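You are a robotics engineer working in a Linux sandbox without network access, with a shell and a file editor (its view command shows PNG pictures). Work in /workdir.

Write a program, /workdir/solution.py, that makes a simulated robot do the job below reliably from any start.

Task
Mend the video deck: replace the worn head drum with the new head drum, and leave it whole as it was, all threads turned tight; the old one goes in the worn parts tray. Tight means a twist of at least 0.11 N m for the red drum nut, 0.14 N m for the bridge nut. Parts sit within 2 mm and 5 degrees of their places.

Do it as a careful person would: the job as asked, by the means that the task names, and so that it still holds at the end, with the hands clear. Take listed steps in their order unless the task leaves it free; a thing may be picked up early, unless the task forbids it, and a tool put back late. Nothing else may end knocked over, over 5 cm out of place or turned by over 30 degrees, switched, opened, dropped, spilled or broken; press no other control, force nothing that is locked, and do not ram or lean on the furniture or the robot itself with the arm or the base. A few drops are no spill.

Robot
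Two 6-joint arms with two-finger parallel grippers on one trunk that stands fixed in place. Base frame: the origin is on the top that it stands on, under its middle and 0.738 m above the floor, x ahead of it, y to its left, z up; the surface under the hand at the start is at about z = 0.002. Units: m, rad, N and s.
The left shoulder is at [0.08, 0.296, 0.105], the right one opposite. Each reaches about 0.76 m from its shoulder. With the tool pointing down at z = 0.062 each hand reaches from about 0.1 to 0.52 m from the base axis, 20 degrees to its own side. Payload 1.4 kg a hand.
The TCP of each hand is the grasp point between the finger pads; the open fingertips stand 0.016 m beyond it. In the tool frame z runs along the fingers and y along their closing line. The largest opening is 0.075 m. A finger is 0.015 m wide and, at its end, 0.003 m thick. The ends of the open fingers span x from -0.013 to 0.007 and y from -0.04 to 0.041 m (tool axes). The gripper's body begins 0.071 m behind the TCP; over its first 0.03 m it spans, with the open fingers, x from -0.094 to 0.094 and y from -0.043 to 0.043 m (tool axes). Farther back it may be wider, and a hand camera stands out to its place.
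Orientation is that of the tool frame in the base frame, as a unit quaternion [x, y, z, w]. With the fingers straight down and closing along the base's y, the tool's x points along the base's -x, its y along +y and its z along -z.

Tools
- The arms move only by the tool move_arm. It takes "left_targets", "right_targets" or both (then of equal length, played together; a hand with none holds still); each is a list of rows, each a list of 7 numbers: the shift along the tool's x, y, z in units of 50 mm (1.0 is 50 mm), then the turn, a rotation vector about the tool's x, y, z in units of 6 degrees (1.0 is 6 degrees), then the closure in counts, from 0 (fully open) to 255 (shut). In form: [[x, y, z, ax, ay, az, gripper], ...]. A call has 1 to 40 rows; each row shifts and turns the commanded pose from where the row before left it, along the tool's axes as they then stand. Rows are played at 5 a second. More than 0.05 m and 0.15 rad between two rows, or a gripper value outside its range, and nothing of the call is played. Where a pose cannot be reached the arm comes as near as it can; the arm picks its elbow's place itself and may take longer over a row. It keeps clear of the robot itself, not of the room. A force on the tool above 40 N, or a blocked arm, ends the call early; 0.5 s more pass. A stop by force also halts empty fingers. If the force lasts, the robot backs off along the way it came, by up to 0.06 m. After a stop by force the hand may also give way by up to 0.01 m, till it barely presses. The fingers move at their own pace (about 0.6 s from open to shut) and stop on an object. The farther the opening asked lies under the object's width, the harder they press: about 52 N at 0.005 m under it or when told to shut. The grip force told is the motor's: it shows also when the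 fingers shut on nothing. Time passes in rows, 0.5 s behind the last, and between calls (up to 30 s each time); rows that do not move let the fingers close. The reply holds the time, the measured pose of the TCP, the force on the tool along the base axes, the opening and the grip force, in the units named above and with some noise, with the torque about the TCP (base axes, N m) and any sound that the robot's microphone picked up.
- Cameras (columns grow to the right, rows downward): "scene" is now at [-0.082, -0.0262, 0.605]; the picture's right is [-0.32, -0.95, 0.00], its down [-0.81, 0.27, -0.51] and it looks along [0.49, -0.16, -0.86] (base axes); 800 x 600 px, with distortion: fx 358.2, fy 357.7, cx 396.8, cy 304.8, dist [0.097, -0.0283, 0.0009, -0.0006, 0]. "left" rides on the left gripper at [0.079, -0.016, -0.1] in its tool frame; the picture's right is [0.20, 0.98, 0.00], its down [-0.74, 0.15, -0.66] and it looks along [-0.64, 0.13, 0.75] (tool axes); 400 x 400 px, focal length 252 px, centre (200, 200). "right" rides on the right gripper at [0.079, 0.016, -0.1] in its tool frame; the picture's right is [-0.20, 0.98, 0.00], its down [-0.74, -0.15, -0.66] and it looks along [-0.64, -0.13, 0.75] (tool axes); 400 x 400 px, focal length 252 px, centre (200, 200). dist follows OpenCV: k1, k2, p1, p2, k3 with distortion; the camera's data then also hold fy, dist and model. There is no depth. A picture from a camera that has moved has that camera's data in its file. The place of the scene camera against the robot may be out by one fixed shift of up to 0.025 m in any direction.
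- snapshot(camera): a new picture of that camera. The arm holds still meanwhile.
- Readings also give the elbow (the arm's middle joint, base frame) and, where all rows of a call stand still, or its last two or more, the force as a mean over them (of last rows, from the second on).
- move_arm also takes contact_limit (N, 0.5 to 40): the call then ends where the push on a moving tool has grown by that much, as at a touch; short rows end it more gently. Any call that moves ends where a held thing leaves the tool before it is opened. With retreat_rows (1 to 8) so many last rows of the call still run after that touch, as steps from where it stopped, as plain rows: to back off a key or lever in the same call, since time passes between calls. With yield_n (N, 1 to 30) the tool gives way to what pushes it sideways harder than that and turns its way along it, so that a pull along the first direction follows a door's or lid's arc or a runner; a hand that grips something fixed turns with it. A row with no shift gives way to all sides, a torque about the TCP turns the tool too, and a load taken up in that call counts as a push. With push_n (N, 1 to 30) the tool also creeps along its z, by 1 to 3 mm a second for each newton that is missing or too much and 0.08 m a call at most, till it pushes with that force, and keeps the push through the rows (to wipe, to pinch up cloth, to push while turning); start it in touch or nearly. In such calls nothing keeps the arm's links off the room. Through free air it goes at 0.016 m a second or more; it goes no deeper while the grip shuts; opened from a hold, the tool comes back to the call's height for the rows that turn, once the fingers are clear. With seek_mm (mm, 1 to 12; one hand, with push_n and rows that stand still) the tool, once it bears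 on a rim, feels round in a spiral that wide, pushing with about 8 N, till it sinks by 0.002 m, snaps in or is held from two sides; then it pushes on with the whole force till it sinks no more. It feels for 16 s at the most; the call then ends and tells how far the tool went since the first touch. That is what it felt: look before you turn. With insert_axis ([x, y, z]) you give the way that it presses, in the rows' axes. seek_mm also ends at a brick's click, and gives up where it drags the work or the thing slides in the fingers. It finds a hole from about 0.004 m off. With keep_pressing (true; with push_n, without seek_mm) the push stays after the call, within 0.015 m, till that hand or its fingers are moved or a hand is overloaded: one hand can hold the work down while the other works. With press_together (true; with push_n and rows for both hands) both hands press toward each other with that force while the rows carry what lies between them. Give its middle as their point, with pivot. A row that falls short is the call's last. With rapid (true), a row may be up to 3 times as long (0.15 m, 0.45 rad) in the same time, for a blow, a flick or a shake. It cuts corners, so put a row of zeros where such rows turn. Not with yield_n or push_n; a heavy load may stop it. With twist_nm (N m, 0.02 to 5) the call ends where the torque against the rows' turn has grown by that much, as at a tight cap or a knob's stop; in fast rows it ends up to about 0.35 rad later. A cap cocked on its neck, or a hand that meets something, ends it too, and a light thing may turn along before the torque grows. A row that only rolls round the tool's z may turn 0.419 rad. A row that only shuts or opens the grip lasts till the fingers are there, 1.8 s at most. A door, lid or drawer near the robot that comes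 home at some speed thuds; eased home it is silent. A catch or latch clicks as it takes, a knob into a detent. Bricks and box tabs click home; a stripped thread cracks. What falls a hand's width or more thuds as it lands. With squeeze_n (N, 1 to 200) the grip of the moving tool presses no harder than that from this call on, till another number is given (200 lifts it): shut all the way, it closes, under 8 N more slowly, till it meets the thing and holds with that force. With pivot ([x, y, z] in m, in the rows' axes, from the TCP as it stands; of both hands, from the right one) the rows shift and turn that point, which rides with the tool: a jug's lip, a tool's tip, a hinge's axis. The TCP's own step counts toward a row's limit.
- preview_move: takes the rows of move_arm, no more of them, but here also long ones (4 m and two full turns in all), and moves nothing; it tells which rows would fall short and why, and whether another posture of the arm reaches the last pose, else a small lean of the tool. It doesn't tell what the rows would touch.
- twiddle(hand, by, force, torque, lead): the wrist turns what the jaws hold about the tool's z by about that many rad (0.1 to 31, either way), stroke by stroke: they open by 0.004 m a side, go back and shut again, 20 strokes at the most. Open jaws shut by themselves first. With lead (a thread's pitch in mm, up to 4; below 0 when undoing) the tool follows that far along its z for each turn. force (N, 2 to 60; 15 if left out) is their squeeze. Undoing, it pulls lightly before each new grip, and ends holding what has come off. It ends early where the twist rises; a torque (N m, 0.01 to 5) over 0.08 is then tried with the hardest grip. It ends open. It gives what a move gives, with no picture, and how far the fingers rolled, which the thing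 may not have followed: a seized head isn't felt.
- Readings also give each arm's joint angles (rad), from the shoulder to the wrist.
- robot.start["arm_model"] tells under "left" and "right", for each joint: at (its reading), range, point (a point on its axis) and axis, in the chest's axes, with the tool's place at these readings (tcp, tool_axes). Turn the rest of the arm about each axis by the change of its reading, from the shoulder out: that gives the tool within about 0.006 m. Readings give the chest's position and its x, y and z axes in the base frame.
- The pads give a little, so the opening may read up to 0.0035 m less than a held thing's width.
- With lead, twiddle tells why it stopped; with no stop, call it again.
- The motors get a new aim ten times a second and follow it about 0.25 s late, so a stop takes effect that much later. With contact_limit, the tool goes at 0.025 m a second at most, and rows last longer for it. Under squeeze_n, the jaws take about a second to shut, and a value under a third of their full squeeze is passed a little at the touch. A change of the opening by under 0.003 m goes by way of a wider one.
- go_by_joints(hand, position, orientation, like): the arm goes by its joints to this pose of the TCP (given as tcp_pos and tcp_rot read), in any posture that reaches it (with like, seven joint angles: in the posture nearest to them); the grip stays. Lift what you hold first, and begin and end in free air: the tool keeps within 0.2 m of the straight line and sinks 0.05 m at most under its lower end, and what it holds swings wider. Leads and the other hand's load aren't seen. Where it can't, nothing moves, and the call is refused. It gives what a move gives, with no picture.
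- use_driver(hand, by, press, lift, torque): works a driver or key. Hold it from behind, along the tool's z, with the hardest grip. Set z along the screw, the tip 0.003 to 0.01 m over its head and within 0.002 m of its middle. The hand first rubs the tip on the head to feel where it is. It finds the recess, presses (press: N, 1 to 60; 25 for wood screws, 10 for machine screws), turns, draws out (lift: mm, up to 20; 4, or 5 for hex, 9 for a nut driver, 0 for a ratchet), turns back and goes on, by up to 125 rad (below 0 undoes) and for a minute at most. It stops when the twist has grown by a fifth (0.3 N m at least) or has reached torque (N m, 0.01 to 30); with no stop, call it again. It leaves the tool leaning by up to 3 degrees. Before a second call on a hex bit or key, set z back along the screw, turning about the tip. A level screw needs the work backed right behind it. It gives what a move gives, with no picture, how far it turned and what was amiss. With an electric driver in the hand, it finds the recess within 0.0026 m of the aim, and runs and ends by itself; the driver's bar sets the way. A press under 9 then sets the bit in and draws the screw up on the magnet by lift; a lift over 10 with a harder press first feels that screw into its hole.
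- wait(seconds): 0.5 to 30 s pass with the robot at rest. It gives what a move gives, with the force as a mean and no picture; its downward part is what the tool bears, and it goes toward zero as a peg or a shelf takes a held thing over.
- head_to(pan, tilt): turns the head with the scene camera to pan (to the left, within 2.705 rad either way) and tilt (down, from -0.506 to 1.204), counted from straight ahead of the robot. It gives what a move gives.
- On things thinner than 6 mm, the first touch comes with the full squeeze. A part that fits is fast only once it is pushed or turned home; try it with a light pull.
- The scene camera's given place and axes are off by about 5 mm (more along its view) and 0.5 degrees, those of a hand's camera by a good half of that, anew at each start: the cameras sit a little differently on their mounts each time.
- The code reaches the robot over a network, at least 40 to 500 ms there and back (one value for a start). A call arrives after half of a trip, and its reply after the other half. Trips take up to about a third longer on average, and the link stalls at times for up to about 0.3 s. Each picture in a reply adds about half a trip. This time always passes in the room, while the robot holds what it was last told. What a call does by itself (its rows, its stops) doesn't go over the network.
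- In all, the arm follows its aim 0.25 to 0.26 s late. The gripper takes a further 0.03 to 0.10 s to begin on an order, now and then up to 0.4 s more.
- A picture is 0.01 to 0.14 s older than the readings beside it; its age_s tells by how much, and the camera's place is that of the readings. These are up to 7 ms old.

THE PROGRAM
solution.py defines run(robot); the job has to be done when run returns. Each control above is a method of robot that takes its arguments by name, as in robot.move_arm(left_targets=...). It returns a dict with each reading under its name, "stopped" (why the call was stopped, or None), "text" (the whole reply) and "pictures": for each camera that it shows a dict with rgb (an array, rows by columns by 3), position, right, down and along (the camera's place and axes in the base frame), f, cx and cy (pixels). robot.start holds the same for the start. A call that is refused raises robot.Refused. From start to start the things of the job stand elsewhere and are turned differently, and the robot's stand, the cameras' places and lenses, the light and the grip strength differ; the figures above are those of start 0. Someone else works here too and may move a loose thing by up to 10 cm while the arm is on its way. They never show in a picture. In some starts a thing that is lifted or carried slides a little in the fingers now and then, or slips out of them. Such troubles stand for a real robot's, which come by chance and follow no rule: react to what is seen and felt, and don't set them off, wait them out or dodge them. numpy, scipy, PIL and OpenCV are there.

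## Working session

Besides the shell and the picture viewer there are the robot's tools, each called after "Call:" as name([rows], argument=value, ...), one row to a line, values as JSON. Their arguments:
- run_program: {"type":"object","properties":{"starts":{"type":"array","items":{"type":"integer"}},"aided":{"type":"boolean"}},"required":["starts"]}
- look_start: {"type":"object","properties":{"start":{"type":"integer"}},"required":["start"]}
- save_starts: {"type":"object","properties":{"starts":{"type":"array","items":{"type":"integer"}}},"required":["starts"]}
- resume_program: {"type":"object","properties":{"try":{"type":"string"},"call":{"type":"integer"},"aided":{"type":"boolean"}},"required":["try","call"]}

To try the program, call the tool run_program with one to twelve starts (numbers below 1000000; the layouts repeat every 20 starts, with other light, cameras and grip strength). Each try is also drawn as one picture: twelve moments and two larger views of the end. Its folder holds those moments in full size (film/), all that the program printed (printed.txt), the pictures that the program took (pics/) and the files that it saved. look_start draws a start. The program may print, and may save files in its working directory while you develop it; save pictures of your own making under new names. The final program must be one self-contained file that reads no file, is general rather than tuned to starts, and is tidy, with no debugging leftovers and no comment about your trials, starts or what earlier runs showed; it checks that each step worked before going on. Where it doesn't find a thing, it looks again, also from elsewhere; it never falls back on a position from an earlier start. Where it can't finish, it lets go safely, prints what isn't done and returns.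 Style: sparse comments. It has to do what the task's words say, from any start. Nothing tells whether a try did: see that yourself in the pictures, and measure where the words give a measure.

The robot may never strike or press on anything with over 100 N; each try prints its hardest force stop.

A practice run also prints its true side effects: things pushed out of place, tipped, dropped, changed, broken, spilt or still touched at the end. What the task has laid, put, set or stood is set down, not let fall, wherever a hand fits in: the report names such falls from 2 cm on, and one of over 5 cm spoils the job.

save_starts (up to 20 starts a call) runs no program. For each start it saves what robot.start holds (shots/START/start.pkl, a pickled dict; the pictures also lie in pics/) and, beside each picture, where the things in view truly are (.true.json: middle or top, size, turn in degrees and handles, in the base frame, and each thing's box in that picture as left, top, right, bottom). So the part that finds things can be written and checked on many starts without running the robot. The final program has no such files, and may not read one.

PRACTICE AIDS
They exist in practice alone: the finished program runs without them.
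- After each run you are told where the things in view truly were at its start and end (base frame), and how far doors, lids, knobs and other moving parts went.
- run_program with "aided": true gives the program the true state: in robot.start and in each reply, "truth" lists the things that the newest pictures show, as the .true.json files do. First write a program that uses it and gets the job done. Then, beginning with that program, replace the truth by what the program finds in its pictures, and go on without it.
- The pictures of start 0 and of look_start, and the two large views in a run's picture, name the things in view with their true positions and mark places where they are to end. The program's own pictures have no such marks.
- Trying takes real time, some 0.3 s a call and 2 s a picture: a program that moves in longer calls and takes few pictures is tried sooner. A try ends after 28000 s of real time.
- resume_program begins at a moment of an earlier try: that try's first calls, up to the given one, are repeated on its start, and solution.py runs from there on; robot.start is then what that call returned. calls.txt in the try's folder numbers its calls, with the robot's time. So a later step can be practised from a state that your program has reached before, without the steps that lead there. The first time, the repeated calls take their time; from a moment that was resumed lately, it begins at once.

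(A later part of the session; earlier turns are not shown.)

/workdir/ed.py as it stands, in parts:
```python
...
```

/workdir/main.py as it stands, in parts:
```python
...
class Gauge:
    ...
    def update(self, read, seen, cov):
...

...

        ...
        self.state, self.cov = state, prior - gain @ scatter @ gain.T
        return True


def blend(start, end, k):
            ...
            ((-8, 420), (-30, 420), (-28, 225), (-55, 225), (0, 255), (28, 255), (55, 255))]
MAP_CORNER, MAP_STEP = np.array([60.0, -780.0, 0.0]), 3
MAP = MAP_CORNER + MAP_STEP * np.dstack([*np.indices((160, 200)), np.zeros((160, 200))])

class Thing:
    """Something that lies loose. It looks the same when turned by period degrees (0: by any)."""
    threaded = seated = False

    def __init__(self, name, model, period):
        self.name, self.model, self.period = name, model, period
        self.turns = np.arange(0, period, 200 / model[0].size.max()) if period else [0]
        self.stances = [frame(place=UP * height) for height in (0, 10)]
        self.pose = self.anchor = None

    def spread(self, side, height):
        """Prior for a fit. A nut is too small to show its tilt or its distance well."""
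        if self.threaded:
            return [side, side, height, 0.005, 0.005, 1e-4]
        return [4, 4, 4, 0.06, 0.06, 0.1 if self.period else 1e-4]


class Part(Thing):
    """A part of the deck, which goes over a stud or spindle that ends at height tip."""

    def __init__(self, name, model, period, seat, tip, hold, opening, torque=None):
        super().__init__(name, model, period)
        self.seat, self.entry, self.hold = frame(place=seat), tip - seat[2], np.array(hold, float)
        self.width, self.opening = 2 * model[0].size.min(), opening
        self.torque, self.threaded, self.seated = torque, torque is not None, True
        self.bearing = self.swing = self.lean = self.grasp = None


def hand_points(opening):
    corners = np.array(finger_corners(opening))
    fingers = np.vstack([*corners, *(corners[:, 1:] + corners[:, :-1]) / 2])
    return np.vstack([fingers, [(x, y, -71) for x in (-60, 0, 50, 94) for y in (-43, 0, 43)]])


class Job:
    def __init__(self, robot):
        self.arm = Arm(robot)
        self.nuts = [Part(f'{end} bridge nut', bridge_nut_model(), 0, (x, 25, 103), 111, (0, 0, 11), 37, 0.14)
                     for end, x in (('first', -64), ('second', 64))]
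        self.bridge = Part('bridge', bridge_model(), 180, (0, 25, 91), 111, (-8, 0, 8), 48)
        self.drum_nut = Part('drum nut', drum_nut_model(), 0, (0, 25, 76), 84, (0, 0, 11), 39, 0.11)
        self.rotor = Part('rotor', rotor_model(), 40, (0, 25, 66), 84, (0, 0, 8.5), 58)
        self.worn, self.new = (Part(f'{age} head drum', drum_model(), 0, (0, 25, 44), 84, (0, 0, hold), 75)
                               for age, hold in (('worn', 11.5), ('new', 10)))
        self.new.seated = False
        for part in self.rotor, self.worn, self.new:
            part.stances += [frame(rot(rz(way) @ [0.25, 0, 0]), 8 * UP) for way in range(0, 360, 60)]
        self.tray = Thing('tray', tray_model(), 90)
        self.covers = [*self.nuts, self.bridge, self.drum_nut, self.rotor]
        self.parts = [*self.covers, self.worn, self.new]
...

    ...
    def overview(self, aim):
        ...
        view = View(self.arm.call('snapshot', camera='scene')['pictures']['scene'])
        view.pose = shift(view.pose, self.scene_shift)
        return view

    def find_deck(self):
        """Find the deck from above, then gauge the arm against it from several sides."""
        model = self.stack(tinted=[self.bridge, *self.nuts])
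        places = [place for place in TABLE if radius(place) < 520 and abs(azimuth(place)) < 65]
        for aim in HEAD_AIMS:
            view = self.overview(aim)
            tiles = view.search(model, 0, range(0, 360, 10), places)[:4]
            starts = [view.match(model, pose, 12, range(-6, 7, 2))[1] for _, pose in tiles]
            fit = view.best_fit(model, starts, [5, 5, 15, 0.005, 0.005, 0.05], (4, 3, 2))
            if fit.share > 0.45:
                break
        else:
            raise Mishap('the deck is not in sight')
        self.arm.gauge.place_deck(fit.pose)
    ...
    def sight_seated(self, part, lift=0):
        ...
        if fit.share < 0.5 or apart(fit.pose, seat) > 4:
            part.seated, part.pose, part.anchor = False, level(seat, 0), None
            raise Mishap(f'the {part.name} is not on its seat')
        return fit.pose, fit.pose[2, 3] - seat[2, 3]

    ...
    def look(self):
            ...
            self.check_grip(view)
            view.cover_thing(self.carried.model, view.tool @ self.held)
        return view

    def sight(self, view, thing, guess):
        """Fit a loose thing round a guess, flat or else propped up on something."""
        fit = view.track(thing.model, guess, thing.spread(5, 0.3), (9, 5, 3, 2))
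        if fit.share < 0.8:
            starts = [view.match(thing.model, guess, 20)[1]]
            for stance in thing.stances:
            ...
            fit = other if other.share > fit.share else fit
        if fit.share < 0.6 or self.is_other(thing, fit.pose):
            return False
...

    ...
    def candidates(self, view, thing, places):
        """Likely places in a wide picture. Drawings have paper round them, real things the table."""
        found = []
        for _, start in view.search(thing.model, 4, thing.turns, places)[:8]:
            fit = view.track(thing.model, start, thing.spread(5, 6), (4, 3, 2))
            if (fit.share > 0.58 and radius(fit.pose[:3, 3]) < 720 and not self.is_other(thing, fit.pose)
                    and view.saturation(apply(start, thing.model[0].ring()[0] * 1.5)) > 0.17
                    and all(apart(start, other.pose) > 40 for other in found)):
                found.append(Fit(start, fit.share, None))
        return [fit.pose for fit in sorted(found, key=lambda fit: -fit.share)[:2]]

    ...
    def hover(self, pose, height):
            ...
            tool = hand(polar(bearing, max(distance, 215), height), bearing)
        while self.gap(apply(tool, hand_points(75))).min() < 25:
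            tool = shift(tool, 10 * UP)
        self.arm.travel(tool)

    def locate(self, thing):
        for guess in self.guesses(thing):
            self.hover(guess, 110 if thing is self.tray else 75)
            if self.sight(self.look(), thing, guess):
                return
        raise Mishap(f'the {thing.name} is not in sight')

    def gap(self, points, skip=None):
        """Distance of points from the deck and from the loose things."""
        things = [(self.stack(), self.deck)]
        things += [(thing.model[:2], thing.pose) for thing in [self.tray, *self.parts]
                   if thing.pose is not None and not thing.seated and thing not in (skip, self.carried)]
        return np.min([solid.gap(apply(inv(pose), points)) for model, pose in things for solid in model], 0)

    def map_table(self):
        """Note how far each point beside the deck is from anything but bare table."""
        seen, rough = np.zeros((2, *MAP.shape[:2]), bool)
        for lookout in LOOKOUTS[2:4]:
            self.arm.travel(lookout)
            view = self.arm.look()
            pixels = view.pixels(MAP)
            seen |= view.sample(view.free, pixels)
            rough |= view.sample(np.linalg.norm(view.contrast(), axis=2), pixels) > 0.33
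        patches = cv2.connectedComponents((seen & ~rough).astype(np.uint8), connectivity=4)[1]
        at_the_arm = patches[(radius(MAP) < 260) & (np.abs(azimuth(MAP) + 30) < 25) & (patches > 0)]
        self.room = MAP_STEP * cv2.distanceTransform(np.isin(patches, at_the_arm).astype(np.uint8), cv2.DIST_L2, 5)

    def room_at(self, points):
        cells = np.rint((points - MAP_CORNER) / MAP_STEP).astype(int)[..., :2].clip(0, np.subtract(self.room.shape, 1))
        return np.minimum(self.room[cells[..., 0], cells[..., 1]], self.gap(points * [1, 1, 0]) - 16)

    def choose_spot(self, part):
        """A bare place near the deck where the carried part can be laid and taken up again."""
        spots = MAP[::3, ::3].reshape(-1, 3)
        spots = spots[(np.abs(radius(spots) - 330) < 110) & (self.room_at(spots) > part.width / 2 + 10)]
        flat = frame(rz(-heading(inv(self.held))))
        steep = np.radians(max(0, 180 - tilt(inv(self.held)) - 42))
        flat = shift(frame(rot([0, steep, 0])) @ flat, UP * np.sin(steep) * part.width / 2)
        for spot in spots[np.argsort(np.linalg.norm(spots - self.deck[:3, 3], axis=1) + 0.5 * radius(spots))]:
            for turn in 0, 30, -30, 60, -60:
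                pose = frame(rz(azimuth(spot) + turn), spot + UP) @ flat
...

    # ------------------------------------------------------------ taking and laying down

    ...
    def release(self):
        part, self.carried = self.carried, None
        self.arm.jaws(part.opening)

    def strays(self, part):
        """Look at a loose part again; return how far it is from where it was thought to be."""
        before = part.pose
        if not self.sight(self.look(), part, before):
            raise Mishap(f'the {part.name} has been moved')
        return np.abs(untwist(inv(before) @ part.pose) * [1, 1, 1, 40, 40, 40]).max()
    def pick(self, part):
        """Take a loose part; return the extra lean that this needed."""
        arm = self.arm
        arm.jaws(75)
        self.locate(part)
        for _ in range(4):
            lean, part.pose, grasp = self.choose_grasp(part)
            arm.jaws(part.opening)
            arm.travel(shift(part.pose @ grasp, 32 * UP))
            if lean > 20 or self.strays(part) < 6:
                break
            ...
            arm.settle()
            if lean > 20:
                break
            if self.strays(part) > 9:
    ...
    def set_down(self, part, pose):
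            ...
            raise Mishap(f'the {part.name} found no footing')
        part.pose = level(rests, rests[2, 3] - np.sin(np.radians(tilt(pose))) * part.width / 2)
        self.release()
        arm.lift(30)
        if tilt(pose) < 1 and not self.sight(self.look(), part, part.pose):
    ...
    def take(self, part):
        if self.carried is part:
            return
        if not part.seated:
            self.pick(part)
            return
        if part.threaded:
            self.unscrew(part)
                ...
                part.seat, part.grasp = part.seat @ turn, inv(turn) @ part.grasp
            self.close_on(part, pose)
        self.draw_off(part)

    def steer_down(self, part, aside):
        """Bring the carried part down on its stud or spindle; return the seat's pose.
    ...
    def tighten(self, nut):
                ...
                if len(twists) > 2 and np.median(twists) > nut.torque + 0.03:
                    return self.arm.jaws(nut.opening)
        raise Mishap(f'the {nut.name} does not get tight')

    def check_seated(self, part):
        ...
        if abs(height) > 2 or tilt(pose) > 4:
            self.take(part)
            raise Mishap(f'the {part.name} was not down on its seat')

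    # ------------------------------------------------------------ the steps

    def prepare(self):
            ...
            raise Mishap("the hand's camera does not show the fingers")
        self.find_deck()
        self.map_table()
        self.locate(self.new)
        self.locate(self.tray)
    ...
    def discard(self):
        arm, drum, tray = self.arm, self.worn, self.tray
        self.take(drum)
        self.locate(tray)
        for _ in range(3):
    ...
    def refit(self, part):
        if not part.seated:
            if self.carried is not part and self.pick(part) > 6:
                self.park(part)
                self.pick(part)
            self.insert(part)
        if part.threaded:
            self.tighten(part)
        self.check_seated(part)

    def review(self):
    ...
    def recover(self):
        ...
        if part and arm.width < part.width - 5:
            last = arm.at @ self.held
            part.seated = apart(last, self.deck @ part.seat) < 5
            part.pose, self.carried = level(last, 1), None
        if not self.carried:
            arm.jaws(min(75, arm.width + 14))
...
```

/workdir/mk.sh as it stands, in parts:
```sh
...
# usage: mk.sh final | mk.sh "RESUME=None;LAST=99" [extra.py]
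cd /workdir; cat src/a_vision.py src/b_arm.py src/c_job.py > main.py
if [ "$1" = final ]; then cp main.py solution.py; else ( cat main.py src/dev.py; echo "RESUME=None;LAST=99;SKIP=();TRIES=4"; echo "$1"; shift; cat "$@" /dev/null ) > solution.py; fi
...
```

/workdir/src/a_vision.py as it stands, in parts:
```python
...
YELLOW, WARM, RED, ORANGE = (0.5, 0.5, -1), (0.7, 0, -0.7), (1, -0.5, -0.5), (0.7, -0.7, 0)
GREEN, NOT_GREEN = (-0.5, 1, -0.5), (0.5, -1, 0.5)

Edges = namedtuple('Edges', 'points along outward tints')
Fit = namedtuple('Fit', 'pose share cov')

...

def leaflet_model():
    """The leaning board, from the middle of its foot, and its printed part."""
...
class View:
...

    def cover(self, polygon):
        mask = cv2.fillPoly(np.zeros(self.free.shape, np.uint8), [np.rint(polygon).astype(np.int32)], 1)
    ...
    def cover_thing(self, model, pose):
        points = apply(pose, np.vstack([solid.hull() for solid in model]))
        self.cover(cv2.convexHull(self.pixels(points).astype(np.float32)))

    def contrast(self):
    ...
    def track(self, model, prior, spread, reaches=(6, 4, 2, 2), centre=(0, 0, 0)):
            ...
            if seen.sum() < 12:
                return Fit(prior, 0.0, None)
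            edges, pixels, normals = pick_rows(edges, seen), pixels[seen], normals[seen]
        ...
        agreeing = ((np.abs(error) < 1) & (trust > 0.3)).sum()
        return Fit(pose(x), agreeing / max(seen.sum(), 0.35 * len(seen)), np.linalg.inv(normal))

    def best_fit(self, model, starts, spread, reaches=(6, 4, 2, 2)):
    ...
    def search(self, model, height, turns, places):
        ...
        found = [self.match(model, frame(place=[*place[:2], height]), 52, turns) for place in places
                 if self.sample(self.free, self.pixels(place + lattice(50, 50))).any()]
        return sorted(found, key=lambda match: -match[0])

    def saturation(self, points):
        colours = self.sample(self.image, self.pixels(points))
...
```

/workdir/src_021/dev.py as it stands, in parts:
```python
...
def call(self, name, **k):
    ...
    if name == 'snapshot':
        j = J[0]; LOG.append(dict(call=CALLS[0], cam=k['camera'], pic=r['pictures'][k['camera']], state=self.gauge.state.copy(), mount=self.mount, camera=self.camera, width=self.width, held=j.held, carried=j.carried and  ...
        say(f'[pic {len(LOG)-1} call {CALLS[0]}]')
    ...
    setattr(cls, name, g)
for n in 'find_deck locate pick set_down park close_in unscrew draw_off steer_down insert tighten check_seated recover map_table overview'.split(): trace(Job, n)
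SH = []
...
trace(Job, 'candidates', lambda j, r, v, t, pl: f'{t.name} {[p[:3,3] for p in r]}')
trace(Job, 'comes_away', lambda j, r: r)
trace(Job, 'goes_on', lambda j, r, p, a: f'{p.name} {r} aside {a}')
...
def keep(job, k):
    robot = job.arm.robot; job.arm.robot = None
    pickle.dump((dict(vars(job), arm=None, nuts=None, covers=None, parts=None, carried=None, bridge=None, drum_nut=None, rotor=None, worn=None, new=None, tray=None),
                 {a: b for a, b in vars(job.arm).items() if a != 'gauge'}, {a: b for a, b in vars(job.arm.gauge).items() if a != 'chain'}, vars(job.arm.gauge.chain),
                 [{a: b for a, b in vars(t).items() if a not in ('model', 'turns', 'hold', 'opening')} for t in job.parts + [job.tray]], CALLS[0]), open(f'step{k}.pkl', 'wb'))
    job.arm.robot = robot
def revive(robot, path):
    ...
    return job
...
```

```bash
cd /workdir; cat > p23.py <<'E'
from ed import *
sub('a_vision.py',
("Fit = namedtuple('Fit', 'pose share cov')","Fit = namedtuple('Fit', 'pose share cov merit', defaults=(None, 0))"),
("GREEN, NOT_GREEN = (-0.5, 1, -0.5), (0.5, -1, 0.5)","GREEN, NOT_GREEN, RUST = (-0.5, 1, -0.5), (0.5, -1, 0.5), (0.3, -0.5, -0.6)"),
("return Fit(prior, 0.0, None)","return Fit(prior, 0.0)"),
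("        return Fit(pose(x), agreeing / max(seen.sum(), 0.35 * len(seen)), np.linalg.inv(normal))\n",
 "        count = max(seen.sum(), 0.35 * len(seen))\n        return Fit(pose(x), agreeing / count, np.linalg.inv(normal), max(0, agreeing - 0.4 * count))\n"),
('''        self.cover(cv2.convexHull(self.pixels(points).astype(np.float32)))
''','''        points = points[apply(inv(self.pose), points)[:, 2] > 10]
        if len(points):
            self.cover(cv2.convexHull(self.pixels(points).astype(np.float32)))
'''),
('''    def cover(self, polygon):''','''    def shows(self, points):
        return self.sample(self.free, self.pixels(points))

    def cover(self, polygon):'''),
("if self.sample(self.free, self.pixels(place + lattice(50, 50))).any()]","if self.shows(place + lattice(50, 50)).any()]"),
('''def leaflet_model():''','''def tray_walls():
    return [Solid(*(rz(way) @ [62.5, 0, 0])[:2], 0, 30, (2.5, 65), turn=rz(way)) for way in range(0, 360, 90)]


def leaflet_model():'''),
)
s=open('src/a_vision.py').read();s=s[:s.index('    def saturation')]+'''
def triangulate(views, view, model, pose):
    """Score and pose where, along one picture's line of sight, all the pictures agree best."""
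    ray = view.pose[:3, 3] - pose[:3, 3]
    slides = np.outer(np.arange(4, 120, 2.5) - pose[2, 3], ray / ray[2])
    seen = np.array([other.shows(pose[:3, 3] + slides) for other in views])
    scores = (seen * [other.scores(model, pose, slides) for other in views]).sum(0) / (seen.sum(0) + 1)
    return scores.max(), shift(pose, slides[scores.argmax()])


def fuse(views, model, pose, centre, spin):
    """Fit a model in each picture and join the fits, which need not agree exactly."""
    pivot, leeway = frame(place=centre), np.diag([1.5 ** 2] * 3 + [0.02 ** 2] * 3)
    for side, angle, reaches in (4, 0.2, (5, 3)), (4, 0.2, (3, 2)), (1.5, 0.04, (3, 2)):
        fits = [view.track(model, pose, [side] * 3 + [angle] * 2 + [spin], reaches, centre) for view in views]
        fits = sorted((fit for fit in fits if fit.share > 0.2), key=lambda fit: -fit.share)
        if not fits:
            return Fit(pose, 0.0)
        weights = [fit.share ** 2 * np.linalg.inv(fit.cov + leeway) for fit in fits]
        pulls = [weight @ untwist(inv(pose @ pivot) @ fit.pose @ pivot) for weight, fit in zip(weights, fits)]
        pose = pose @ pivot @ twist(np.linalg.solve(sum(weights), sum(pulls))) @ inv(pivot)
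    return Fit(pose, sum(fit.share for fit in fits[:3]) / 3, None, sum(fit.merit for fit in fits))

'''
open('src/a_vision.py','w').write(s)

span('c_job.py','class Thing:','class Job:','''class Thing:
    """Something that lies loose. It looks the same when turned by period degrees (0: by any)."""
    threaded = seated = fallen = False

    def __init__(self, name, model, period, bulk=None):
        self.name, self.model, self.period, self.bulk = name, model, period, bulk or model[:2]
        self.turns = np.arange(0, period, 200 / model[0].size.max()) if period else [0]
        self.stances = [frame(place=UP * height) for height in (0, 10)]
        self.pose = self.anchor = None

    def spread(self, side, height):
        """Prior for a fit. A nut is too small to show its tilt or its distance well."""
        if self.fallen:
            return [2, 2, 2, 0.02, 0.02, 0.02]
        if self.threaded:
            return [side, side, height, 0.005, 0.005, 1e-4]
        return [4, 4, 4, 0.06, 0.06, 0.1 if self.period else 1e-4]


class Part(Thing):
    """A part of the deck, which goes over a stud or spindle that ends at height tip."""

    def __init__(self, name, model, period, seat, tip, hold, opening, torque=None, tint=None):
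        super().__init__(name, model, period)
        self.seat, self.entry, self.hold = frame(place=seat), tip - seat[2], np.array(hold, float)
        self.width, self.opening = 2 * model[0].size.min(), opening
        self.torque, self.threaded, self.seated = torque, torque is not None, True
        self.bearing = self.swing = self.lean = self.grasp = None
        body = model[0]
        half = (body.high - body.low) / 2
        self.middle = UP * (body.low + half)
        self.body = [Solid(0, 0, -half, half, body.size, tint or body.tint, (12, 4) if body.size.ndim else 24)]

    def tumbles(self):
        """The ways in which the body may lie, but for turning it over."""
        if self.body[0].size.ndim:
            ways = [(way, slope) for way in range(0, 180, 5) for slope in range(-30, 31, 15)]
        else:
            rings = (0, 1), (18, 6), (36, 12), (54, 16), (72, 18), (90, 20)
            ways = [(360 * k / count, slope) for slope, count in rings for k in range(count)][:-10]
        return [rz(way) @ rot([0, np.radians(slope), 0]) for way, slope in ways]

    def lowest(self, pose):
        return apply(pose, np.vstack([solid.hull() for solid in self.bulk]))[:, 2].min()


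def hand_points(opening):
    corners = np.array(finger_corners(opening))
    corners = np.concatenate([corners, (corners[:, 1:] + corners[:, :-1]) / 2], 1)
    fingers = (corners[:, :, None] + corners[:, None]).reshape(-1, 3) / 2
    return np.vstack([fingers, [(x, y, -71) for x in (-60, -20, 20, 60, 94) for y in (-43, 0, 43)]])


''')
sub('c_job.py',
("84, (0, 0, 8.5), 58)","84, (0, 0, 8.5), 58, tint=DARK)"),
('''        self.worn, self.new = (Part(f'{age} head drum', drum_model(), 0, (0, 25, 44), 84, (0, 0, hold), 75)
                               for age, hold in (('worn', 11.5), ('new', 10)))
''','''        self.worn = Part('worn head drum', drum_model(), 0, (0, 25, 44), 84, (0, 0, 11.5), 75, tint=RUST)
        self.new = Part('new head drum', drum_model(), 0, (0, 25, 44), 84, (0, 0, 10), 75)
'''),
("        self.tray = Thing('tray', tray_model(), 90)\n","        self.tray = Thing('tray', tray_model(), 90, tray_walls())\n        self.leaflet = Thing('leaflet', leaflet_model(), 360)\n"),
('''        view.pose = shift(view.pose, self.scene_shift)
        return view
''','''        view.pose = shift(view.pose, self.scene_shift)
        return view

    def find_leaflet(self):
        """The leaflet must not be knocked, nor its drawings taken for real parts."""
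        model = self.leaflet.model
        for aim in HEAD_AIMS:
            view = self.overview(aim)
            tiles = [view.match(model, frame(rz(azimuth(place) - 90), place), 52, range(-60, 61, 4))
                     for place in lattice(400, 100) + [400, 0, 0] if radius(place) > 250 and view.shows(place)]
            starts = [pose for _, pose in sorted(tiles, key=lambda tile: -tile[0])[:3]]
            fit = view.best_fit(model, starts, [10, 10, 10, 0.02, 0.01, 0.05], (10, 6, 3, 2))
            if fit.share > 0.5:
                self.leaflet.pose = fit.pose
                return
'''),
("            part.seated, part.pose, part.anchor = False, level(seat, 0), None\n","            part.seated, part.fallen, part.pose = False, True, seat\n"),
('''            view.cover_thing(self.carried.model, view.tool @ self.held)
        return view
''','''            view.cover_thing(self.carried.model, view.tool @ self.held)
        return view

    def hide_drawings(self, view):
        if self.leaflet.pose is not None:
            view.cover_thing(self.leaflet.model[1:], self.leaflet.pose)
        return view
'''),
("        if fit.share < 0.8:\n            starts = [view.match(thing.model, guess, 20)[1]]","        if fit.share < 0.8 and not thing.fallen:\n            starts = [view.match(thing.model, guess, 20)[1]]"),
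("        if fit.share < 0.6 or self.is_other(thing, fit.pose):","        if fit.share < 0.6 or not thing.fallen and self.is_other(thing, fit.pose):"),
('''        """Likely places in a wide picture. Drawings have paper round them, real things the table."""
        found = []
        for _, start in view.search(thing.model, 4, thing.turns, places)[:8]:''','''        """Likely places in a wide picture."""
        found = []
        for _, start in self.hide_drawings(view).search(thing.model, 4, thing.turns, places)[:8]:'''),
('''                    and view.saturation(apply(start, thing.model[0].ring()[0] * 1.5)) > 0.17
''',''),
("found.append(Fit(start, fit.share, None))","found.append(Fit(start, fit.share))"),
('''        while self.gap(apply(tool, hand_points(75))).min() < 25:
            tool = shift(tool, 10 * UP)
        self.arm.travel(tool)
''','''        self.stay_above(tool)

    def stay_above(self, tool):
        while self.gap(apply(tool, hand_points(75))).min() < 25:
            tool = shift(tool, 10 * UP)
        self.arm.travel(tool)
'''),
("        self.find_deck()\n        self.map_table()","        self.find_deck()\n        self.find_leaflet()\n        self.map_table()"),
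("            seen |= view.sample(view.free, pixels)\n","            seen |= view.shows(MAP)\n"),
)
span('c_job.py','    def locate(self, thing):','    def map_table','''    def locate(self, thing):
        for guess in () if thing.fallen else self.guesses(thing):
            self.hover(guess, 110 if thing is self.tray else 75)
            if self.sight(self.look(), thing, guess):
                return
        if thing is self.tray or not self.hunt(thing):
            raise Mishap(f'the {thing.name} is not in sight')

    def gap(self, points, skip=None, least=0):
        """Distance of points from the deck and from the loose things, leaving out what is thinner than least."""
        solids = [(solid, self.deck) for solid in self.stack() if solid.size.max() > least]
        solids += [(solid, thing.pose) for thing in [self.tray, self.leaflet, *self.parts] for solid in thing.bulk
                   if not (thing.pose is None or thing.seated or thing.fallen or thing in (skip, self.carried))]
        return np.min([solid.gap(apply(inv(pose), points)) for solid, pose in solids], 0)

    def survey(self, centre, height, back):
        """Pictures of a place from four sides."""
        views = []
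        for yaw, offset in (-80, back), (0, back + 20), (0, -15), (80, back):
            yaw += azimuth(centre)
            point = centre - rz(yaw) @ [offset, 0, 0]
            self.stay_above(hand(polar(azimuth(point), np.clip(radius(point), 200, 470), height), yaw))
            views.append(self.hide_drawings(self.arm.look()))
        return views

    def tumbled(self, part, views, places, span):
        """Fits of a part that may lie any way up near the places, the best first."""
        found, starts = [], []
        for view in views:
            for place in places:
                if view.shows(place + lattice(30, 30)).any():
                    matches = [view.match(part.body, frame(turn, place), span) for turn in part.tumbles()]
                    matches.sort(key=lambda match: -match[0])
                    found += [triangulate(views, view, part.body, pose) for _, pose in matches[:6 if span > 30 else 15]]
        for _, pose in sorted(found, key=lambda match: -match[0]):
            same = [start for start in starts if apart(start, pose) < 12]
            if (len(starts) < 14 and len(same) < (2 if span > 30 else 8) and self.gap(pose[:3, 3], part, 3.5) > 1
                    and all(abs(start[:3, 2] @ pose[:3, 2]) < 0.97 for start in same)):
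                starts.append(pose)
        spins = (0, 13, 27) if part is self.rotor else (0,)
        starts = [start @ frame(rot([flip, 0, 0]) @ rz(spin)) @ frame(place=-part.middle)
                  for start in starts for flip in (0, np.pi) for spin in spins]
        starts += [self.deck @ part.seat] * (apart(self.deck @ part.seat, frame(place=np.mean(places, 0))) < 3 * span)
        fits = [fuse(views, part.model, start, part.middle, 0.1 if part.period else 1e-4) for start in starts]
        return sorted((fit for fit in fits if fit.share > 0.35 and self.gap(apply(fit.pose, part.middle), part, 3.5) > 0),
                      key=lambda fit: -fit.merit)

    def hunt(self, part):
        """Search for a part that has fallen: round where it was lost, then all over the table."""
        self.arm.jaws(75)
        grounds = [polar(bearing, distance, 0) for bearing, distance in HUNTING_GROUNDS]
        if part.pose is not None:
            lost = part.pose[:3, 3] * [1, 1, 0]
            grounds = [lost, *sorted(grounds, key=lambda ground: np.linalg.norm(ground - lost))]
        for ground in grounds:
            places = list(ground + lattice(100, 100) + 22 * UP)
            places += [place + 65 * UP for place in places if apart(frame(place=place), self.deck) < 170]
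            tried = []
            for guess in self.tumbled(part, self.survey(ground, 165, 70), places, 52):
                middle = apply(guess.pose, part.middle)
                if len(tried) == 2 or any(np.linalg.norm(middle - other) < 20 for other in tried):
                    continue
                tried.append(middle)
                top = -part.lowest(frame(rot([np.pi, 0, 0])) @ guess.pose)
                fits = self.tumbled(part, self.survey(middle, top + 45, 25), [middle], 16)
                if fits and fits[0].share > 0.55:
                    part.pose, part.anchor = fits[0].pose, None
                    astray = inv(self.deck @ part.seat) @ part.pose
                    part.seated = np.hypot(*astray[:2, 3]) < 4 and abs(astray[2, 3]) < 9 and tilt(astray) < 20
                    part.fallen = not part.seated
                    return True
        return False

''')
sub('c_job.py',("MAP_CORNER, MAP_STEP =","HUNTING_GROUNDS = (10, 380), (-30, 400), (-10, 540), (45, 280), (-40, 240), (0, 200), (80, 260)\nMAP_CORNER, MAP_STEP ="))
span('c_job.py','    def choose_spot(self, part):','    # ------------------------------------------------------------ taking','''    def resting(self, part):
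        """How to lay the carried part at the origin: flat, or to topple flat, or else on the way there."""
        slant = np.degrees(np.arctan2(-self.held[0, 2], -self.held[2, 2]))
        stance = 0 if abs(slant) < 102 else 90 if abs(slant) < 143 else 180
        most = 38 + part.width / 5 if stance == 90 else 42
        pose = hand(0 * UP, 0, np.clip(slant - np.sign(slant) * stance, -most, most)) @ self.held
        if tilt(pose) < 6:
            pose = frame(rz(heading(pose)))
        return shift(pose, -apply(pose, part.middle) * [1, 1, 0] - UP * part.lowest(pose))

    def choose_spot(self, part):
        """A bare place near the deck where the carried part can be laid and taken up again."""
        rest = self.resting(part)
        spots = MAP[::3, ::3].reshape(-1, 3)
        spots = spots[(np.abs(radius(spots) - 330) < 110) & (self.room_at(spots) > part.width / 2 + 10)]
        distances = np.linalg.norm(spots - self.deck[:3, 3], axis=1) + 0.5 * radius(spots)
        if tilt(rest) > 20:
            distances = -self.room_at(spots)
        for spot in spots[np.argsort(distances)]:
            for turn in 0, 30, -30, 60, -60, 85, -85:
                pose = frame(rz(azimuth(spot) + turn), spot + UP) @ rest
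                tool = pose @ inv(self.held)
                points = apply(tool, hand_points(part.opening))
                low = np.vstack([apply(pose, part.model[0].hull()), points[points[:, 2] < 22]])
                if (self.room_at(low).min() > 9 and self.gap(points).min() > 15 and self.arm.gauge.reaches(tool)
                        and self.arm.gauge.reaches(hand(spot + 30 * UP, azimuth(spot) + turn, part.lean))
                        and radius(points).min() > 115):
                    return pose
        raise Mishap(f'there is no room for the {part.name}')

    def grasps(self, part):
        """Ways to take a loose part across its width: extra lean, its pose and the tool's on it."""
        middle = apply(part.pose, part.middle)
        pinch = middle + UP * max(0, part.lowest(part.pose) + 9.5 - middle[2])
        for turn in range(0, 360, part.period or 15):
            pose = part.pose @ frame(rz(turn))
            for lean in range(-180, 180, 4) if part.fallen else range(0, 61, 3):
                tool = pose @ part.grasp @ about(PINCH, [0, -np.radians(lean), 0])
                if part.fallen:
                    tool = shift(tool, pinch - apply(tool, PINCH))
                yield abs(lean), pose, tool

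    def choose_grasp(self, part):
        """The grasp that is reachable, clear of other things and as square to the part as can be."""
        options, points = [], hand_points(part.opening)
        for lean, pose, tool in self.grasps(part):
            askew = abs(wrap(heading(tool) - azimuth(pose[:3, 3])))
            if askew < 105 and tilt(tool) > 115:
                at = apply(tool, points)
                floor = (at[:, 2] + np.where(points[:, 2] > -70, 8, 2)).min()
                gap = min(self.gap(at + 6 * UP, part).min(), radius(at).min() - 100)
                if gap > -3:
                    cost = lean + askew / 20 + 40 * abs(tool[2, 1]) + 5 * max(0, 8 - gap) + 5 * max(0, 8 - floor)
                    options.append((cost, lean, pose, tool))
        for _, lean, pose, tool in sorted(options, key=lambda option: option[0]):
            if self.arm.gauge.reaches(tool, 0.08):
                return lean, pose, inv(pose) @ tool
        raise Mishap(f'the fingers cannot get at the {part.name}')

''')
sub('c_job.py',
("        if not self.sight(self.look(), part, before):\n","        if not self.sight(self.look(), part, before) and not part.fallen:\n"),
('''        arm = self.arm
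        arm.jaws(75)
        self.locate(part)
        for _ in range(4):
            lean, part.pose, grasp = self.choose_grasp(part)
''','''        arm = self.arm
        for _ in range(4):
            lean, part.pose, grasp = self.choose_grasp(part)
            blind = lean > 20 and not part.fallen
'''),
("            if lean > 20 or self.strays(part) < 6:","            if blind or self.strays(part) < 6:"),
("            if lean > 20:\n                break","            if blind:\n                break"),
('''        part.pose = level(rests, rests[2, 3] - np.sin(np.radians(tilt(pose))) * part.width / 2)
''','''        part.pose = level(rests, rests[2, 3] - np.sin(np.radians(tilt(pose))) * part.width / 2)
        part.fallen = tilt(pose) > 20
'''),
('''        if self.carried is part:
            return
        if not part.seated:
            self.pick(part)
            return
''','''        """Get a part into the fingers; say whether it lies square in them."""
        if self.carried is part:
            return abs(180 - tilt(self.held) - part.lean) < 10
        if not part.seated:
            self.arm.jaws(75)
            self.locate(part)
        if not part.seated:
            return self.pick(part) <= 6
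'''),
('''            self.close_on(part, pose)
        self.draw_off(part)
''','''            self.close_on(part, pose)
        self.draw_off(part)
        return True
'''),
('''                    return self.arm.jaws(nut.opening)
        raise Mishap(f'the {nut.name} does not get tight')
''','''                    return True
        return False
'''),
('''        arm = self.arm
        arm.lift(22)
''','''        self.arm.jaws(part.opening)
        self.arm.lift(22)
'''),
('''        self.take(part)
        self.park(part)

''','''        """Lay a part flat beside the deck. One that lies the wrong way up takes several goes."""
        for _ in range(5):
            self.take(part)
            self.park(part)
            if not part.fallen:
                return
        raise Mishap(f'the {part.name} does not lie flat')

    def fetch(self, part):
        if not self.take(part) or part.fallen:
            self.set_aside(part)
            self.take(part)

'''),
("        self.take(drum)\n        self.locate(tray)","        self.fetch(drum)\n        self.locate(tray)"),
('''            if self.carried is not part and self.pick(part) > 6:
                self.park(part)
                self.pick(part)
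            self.insert(part)
        if part.threaded:
            self.tighten(part)
        self.check_seated(part)
''','''            self.fetch(part)
            self.insert(part)
        tight = not part.threaded or self.tighten(part)
        self.check_seated(part)
        if not tight:
            raise Mishap(f'the {part.name} does not get tight')
'''),
('''            last = arm.at @ self.held
            part.seated = apart(last, self.deck @ part.seat) < 5
            part.pose, self.carried = level(last, 1), None
''','''            part.pose, part.fallen, self.carried = arm.at @ self.held, True, None
'''),
)
sub('dev.py',
("map_table overview'","map_table overview hunt survey find_leaflet set_aside'"),
("trace(Job, 'comes_away'","trace(Job, 'tumbled', lambda j, r, p, v, pl, s: f'{p.name} span {s} ' + ' | '.join(f'{apply(f.pose, p.middle)} t{tilt(f.pose):.0f} s{f.share:.2f} m{f.merit:.0f}' for f in r[:4]))\ntrace(Job, 'comes_away'"),
("new=None, tray=None)","new=None, tray=None, leaflet=None)"),
("('model', 'turns', 'hold', 'opening')} for t in job.parts + [job.tray]]","('model', 'turns', 'hold', 'opening', 'bulk', 'body')} for t in job.parts + [job.tray, job.leaflet]]"),
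("zip(job.parts + [job.tray], things)","zip(job.parts + [job.tray, job.leaflet], things)"),
("truth=r.get('truth')))","truth=r.get('truth'),\n            things=[(t.pose, t.seated, t.fallen) for t in j.parts + [j.tray, j.leaflet]], where=[f.name for f in traceback.extract_stack() if f.name not in ('g', 'call')][-8:]))"),
)
E
python3 p23.py; ./mk.sh "TRIES=3"; awk 'length>120' main.py
```

```text
        passes = (np.minimum(points[:, 2], eye[2]) < self.high - 0.1) & (np.maximum(points[:, 2], eye[2]) > self.low + 0.1)
        return sorted((fit for fit in fits if fit.share > 0.35 and self.gap(apply(fit.pose, part.middle), part, 3.5) > 0),
```

```bash
cd /workdir; cat > p24.py <<'E'
from ed import *
sub('a_vision.py',
('''        passes = (np.minimum(points[:, 2], eye[2]) < self.high - 0.1) & (np.maximum(points[:, 2], eye[2]) > self.low + 0.1)
        return (enter < leave) & (leave > 0) & ahead & passes
''','''        over, under = np.minimum(points[:, 2], eye[2]) - self.high, self.low - np.maximum(points[:, 2], eye[2])
        return (enter < leave) & (leave > 0) & ahead & (np.maximum(over, under) < -0.1)
'''))
sub('c_job.py',
('''    def lowest(self, pose):
        return apply(pose, np.vstack([solid.hull() for solid in self.bulk]))[:, 2].min()
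''','''    def heights(self, pose):
        return apply(pose, np.vstack([0 * UP, *(solid.hull() for solid in self.bulk)]))[:, 2]
'''),
("                top = -part.lowest(frame(rot([np.pi, 0, 0])) @ guess.pose)\n                fits = self.tumbled(part, self.survey(middle, top + 45, 25), [middle], 16)",
 "                views = self.survey(middle, part.heights(guess.pose).max() + 45, 25)\n                fits = self.tumbled(part, views, [middle], 16)"),
("UP * part.lowest(pose))","UP * part.heights(pose).min())"),
("part.lowest(part.pose) + 9.5","part.heights(part.pose).min() + 9.5"),
('''        return sorted((fit for fit in fits if fit.share > 0.35 and self.gap(apply(fit.pose, part.middle), part, 3.5) > 0),
                      key=lambda fit: -fit.merit)
''','''        fits = [fit for fit in fits if fit.share > 0.35 and self.gap(apply(fit.pose, part.middle), part, 3.5) > 0]
        return sorted(fits, key=lambda fit: -fit.merit)
'''))
E
python3 p24.py; ./mk.sh "TRIES=3"
cat > h1.py <<'E'
from h0 import *
import sys
for k,(s,j,vs,part,c,tl) in enumerate(cases()):
    if k%2!=int(sys.argv[1]) or (tl<30 and c[2]<110) or s in (0,9,19) : continue
    t0=time.time();lc,lt=truth(s)['video deck leaflet'];j.leaflet.pose=frame(rz(lt['yaw']),lc*[1,1,0]+rz(lt['yaw'])@[0,-96,0])
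    near=[j.hide_drawings(v) for v in sorted([v for v in vs if v.shows(c)],key=lambda v:np.linalg.norm(v.pose[:3,3]-c))[:4]]
    places=list(c*[1,1,0]+[20,-30,22]+lattice(100,100));places+=[p+65*UP for p in places if apart(frame(place=p),j.deck)<170]
    F=j.tumbled(part,near,places,52);t1=time.time()
    txt=' | '.join(f'd{np.linalg.norm(apply(f.pose,part.middle)-c):.0f} t{tilt(f.pose):.0f} s{f.share:.2f} m{f.merit:.0f}' for f in F[:3])
    if F:
        F=j.tumbled(part,near,[apply(F[0].pose,part.middle)],16)
        txt+='  ==> '+' | '.join(f'd{np.linalg.norm(apply(f.pose,part.middle)-c):.0f} t{tilt(f.pose):.0f} s{f.share:.2f} m{f.merit:.0f}' for f in F[:2])
    if F:
        j.plan(part);part.fallen=True;part.pose=F[0].pose
        try:
            lean,pose,grasp=j.choose_grasp(part);j.held=inv(grasp);T=pose@grasp;txt+=f' lean {lean} tool {180-tilt(T):.0f} rest {tilt(j.resting(part)):.0f}'
        except Mishap as e: txt+=' BLOCKED'
    print(f'{s:2} {part.name[-8:]:8} z{c[2]:.0f} t{tl} v{len(near)} {t1-t0:.0f}+{time.time()-t1:.0f}s',txt,flush=True)
E
export OMP_NUM_THREADS=1; time (python3 h1.py 0 > /tmp/a0 & python3 h1.py 1 > /tmp/a1; wait); sort -n /tmp/a0 /tmp/a1
```

```text
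Traceback (most recent call last):
  File "/workdir/h1.py", line 8, in <module>
    F=j.tumbled(part,near,places,52);t1=time.time()
  File "/workdir/main.py", line 1107, in tumbled
    starts += [self.deck @ part.seat] * (apart(self.deck @ part.seat, frame(place=np.mean(places, 0))) < 3 * span)
              ~~~~~~~~~~~~~~~~~~~~~~~~^~~~~~~~~~~~~~~~~~~~~~~~~~~~~~~~~~~~~~~~~~~~~~~~~~~~~~~~~~~~~~~~~~~~~~~~~~~~
TypeError: can't multiply sequence by non-int of type 'numpy.bool'
Traceback (most recent call last):
  File "/workdir/h1.py", line 8, in <module>
    F=j.tumbled(part,near,places,52);t1=time.time()
  File "/workdir/main.py", line 1107, in tumbled
    starts += [self.deck @ part.seat] * (apart(self.deck @ part.seat, frame(place=np.mean(places, 0))) < 3 * span)
              ~~~~~~~~~~~~~~~~~~~~~~~~^~~~~~~~~~~~~~~~~~~~~~~~~~~~~~~~~~~~~~~~~~~~~~~~~~~~~~~~~~~~~~~~~~~~~~~~~~~~
TypeError: can't multiply sequence by non-int of type 'numpy.bool'

real	0m19.107s
user	0m27.071s
sys	0m0.842s
```

```bash
cd /workdir; cat > p25.py <<'E'
from ed import *
sub('c_job.py',
("        starts += [self.deck @ part.seat] * (apart(self.deck @ part.seat, frame(place=np.mean(places, 0))) < 3 * span)\n",
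"        if apart(self.deck @ part.seat, frame(place=np.mean(places, 0))) < 3 * span:\n            starts.append(self.deck @ part.seat)\n"))
E
python3 p25.py; ./mk.sh "TRIES=3"
export OMP_NUM_THREADS=1; time (python3 h1.py 0 > /tmp/a0 & python3 h1.py 1 > /tmp/a1; wait); sort -n /tmp/a0 /tmp/a1
```

```text
 4 idge nut z13 t90 v4 15+2s d2 t40 s0.68 m35 | d3 t154 s0.55 m29 | d2 t22 s0.54 m20  ==> d2 t39 s0.66 m35 | d3 t145 s0.53 m29 lean 36 tool 8 rest 0
 7 idge nut z115 t0 v4 21+2s d173 t128 s0.63 m52 | d3 t3 s0.83 m48 | d173 t49 s0.68 m42  ==> d174 t177 s0.81 m96 | d174 t172 s0.80 m94 lean 136 tool 50 rest 91
 7 idge nut z33 t180 v4 18+2s d1 t165 s0.70 m70 | d0 t130 s0.64 m63 | d1 t15 s0.76 m59  ==> d1 t177 s0.82 m109 | d1 t140 s0.77 m94 lean 136 tool 50 rest 91
10 idge nut z37 t90 v4 19+2s d2 t88 s0.78 m99 | d119 t4 s0.81 m79 | d2 t94 s0.69 m78  ==> d2 t88 s0.78 m98 | d2 t90 s0.73 m89 lean 56 tool 32 rest 14
12 drum nut z14 t90 v4 11+2s d2 t91 s0.94 m94 | d2 t89 s0.92 m87 | d2 t92 s0.59 m26  ==> d2 t91 s0.94 m94 | d2 t92 s0.93 m93 lean 56 tool 38 rest 14
12 ead drum z40 t165 v4 23+2s d4 t165 s0.90 m121 | d52 t163 s0.39 m4 | d106 t139 s0.35 m3  ==> d4 t165 s0.90 m122 | d5 t165 s0.91 m122 lean 148 tool 41 rest 180
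12 idge nut z7 t180 v3 10+2s d150 t6 s0.92 m69 | d153 t6 s0.86 m60 | d2 t142 s0.65 m57  ==> d147 t7 s0.91 m68 | d152 t7 s0.92 m68 lean 0 tool 7 rest 0
12 rotor    z47 t90 v4 24+4s d196 t40 s0.42 m29 | d196 t40 s0.41 m27 | d55 t116 s0.38 m24  ==> d204 t175 s0.46 m35 | d193 t40 s0.44 m33 lean 132 tool 44 rest 90
13 idge nut z13 t90 v4 10+2s d178 t55 s0.66 m41 | d177 t142 s0.54 m36 | d133 t109 s0.55 m33  ==> d179 t3 s0.85 m82 | d177 t4 s0.79 m65 lean 0 tool 3 rest 0
14 rotor    z43 t38 v1 5+0s 
15 drum nut z88 t92 v4 20+2s d2 t91 s0.73 m58 | d2 t86 s0.60 m38 | d1 t102 s0.49 m20  ==> d2 t91 s0.74 m60 | d1 t98 s0.66 m49 lean 32 tool 62 rest 0
15 idge nut z36 t46 v4 18+2s d261 t148 s0.64 m48 | d2 t40 s0.62 m47 | d262 t147 s0.61 m44  ==> d261 t148 s0.65 m51 | d255 t148 s0.63 m46 lean 112 tool 39 rest 90
16 drum nut z88 t92 v4 24+2s d2 t92 s0.68 m75 | d2 t87 s0.71 m56 | d94 t140 s0.56 m38  ==> d3 t91 s0.72 m80 | d2 t92 s0.68 m75 lean 80 tool 17 rest 38
16 idge nut z9 t180 v4 13+2s d3 t178 s0.80 m76 | d2 t167 s0.82 m73 | d2 t11 s0.87 m70  ==> d7 t139 s0.75 m78 | d7 t141 s0.73 m70 lean 96 tool 43 rest 54
45 rotor    z20 t80 v4 15+4s d18 t137 s0.83 m119 | d18 t137 s0.81 m111 | d18 t137 s0.81 m110  ==> d18 t137 s0.83 m120 | d17 t137 s0.84 m120 lean 104 tool 39 rest 90
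56 ead drum z20 t150 v4 18+2s d7 t147 s0.98 m147 | d137 t61 s0.37 m38 | d138 t121 s0.36 m24  ==> d7 t147 s0.98 m147 | d6 t147 s0.98 m147 lean 100 tool 47 rest 58
real	2m41.264s
user	4m53.838s
sys	0m1.869s
```

```bash
cd /workdir; cat > e15.py <<'E'
ARMED = [0]; RNG = [None]
_play2 = Arm.play
def play2(self, commands, closures=None, **o):
    j = J[0]
    if ARMED[0] and j.carried and len(commands) > 11 and not closures:
        ARMED[0] = 0; part = j.carried
        high = [k for k, c in enumerate(commands[:-2]) if c[2, 3] > 135 and k > 1]
        k = int(RNG[0].choice(high)); say('DROP', part.name, 'row', k, 'of', len(commands))
        try: _play2(self, commands[:k + 3], [255] * k + [closure_for(min(75, part.width + 8))] * 3)
        except Mishap: pass
        self.goal = self.at; self.go(self.goal); self.jaws(5)
        raise Mishap('injected slip')
    return _play2(self, commands, closures, **o)
Arm.play = play2
_hunt = Job.hunt
def hunt2(self, part):
    n = len(LOG); r = _hunt(self, part)
    key = {'first bridge nut': 'bridge nut', 'second bridge nut': 'bridge nut', 'drum nut': 'red drum nut', 'rotor': 'drum rotor', 'bridge': 'earth bridge'}.get(part.name, part.name)
    seen = {tuple(np.round(t['centre'], 2)): (np.array(t['centre']) * 1000, t['tilt']) for e in LOG[n:] for t in e['truth'] or [] if t['name'] == key and 'centre' in t}
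    say('HUNT', part.name, r, f'pics {n}-{len(LOG)-1}', r and f'{apply(part.pose, part.middle)} t{tilt(part.pose):.0f} seated {part.seated}', 'TRUE', *[f'{c} t{t}' for c, t in seen.values()])
    return r
Job.hunt = hunt2
def extra(job):
    global HUNTING_GROUNDS
    HUNTING_GROUNDS = HUNTING_GROUNDS[:4]
    RNG[0] = np.random.default_rng(int(abs(job.arm.robot.start['right_tcp_pos'][0]) * 1e5) + SEED); out = []
    def again(part):
        job.take(part); job.arm.travel(shift(job.deck @ part.seat @ inv(job.held), UP * (150 - part.seat[2, 3] - 16))); job.park(part)
    for k, part in enumerate(job.covers + [job.worn, job.new]):
        print(f'=== STEP {20 + k} {part.name} call {CALLS[0]} t {job.arm.reading["time_s"]}'); keep(job, 20 + k)
        ARMED[0] = 1; first = [True]
        def step():
            if part is job.new and first.pop() if first else False: again(part)
            job.set_aside(part)
        m = job.attempt(step, 3); ARMED[0] = 0
        out.append(f'{part.name[:6]}:{"ok" if not m else m}')
        if m:
            if part.seated: break
            job.attempt(job.recover, 1)
            if job.carried: job.release()
    print('=== RESULT', out); print(out, file=sys.__stdout__)
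E
./mk.sh "TRIES=3;LAST=1;SEED=0" e15.py
```

```text
(no output)
```

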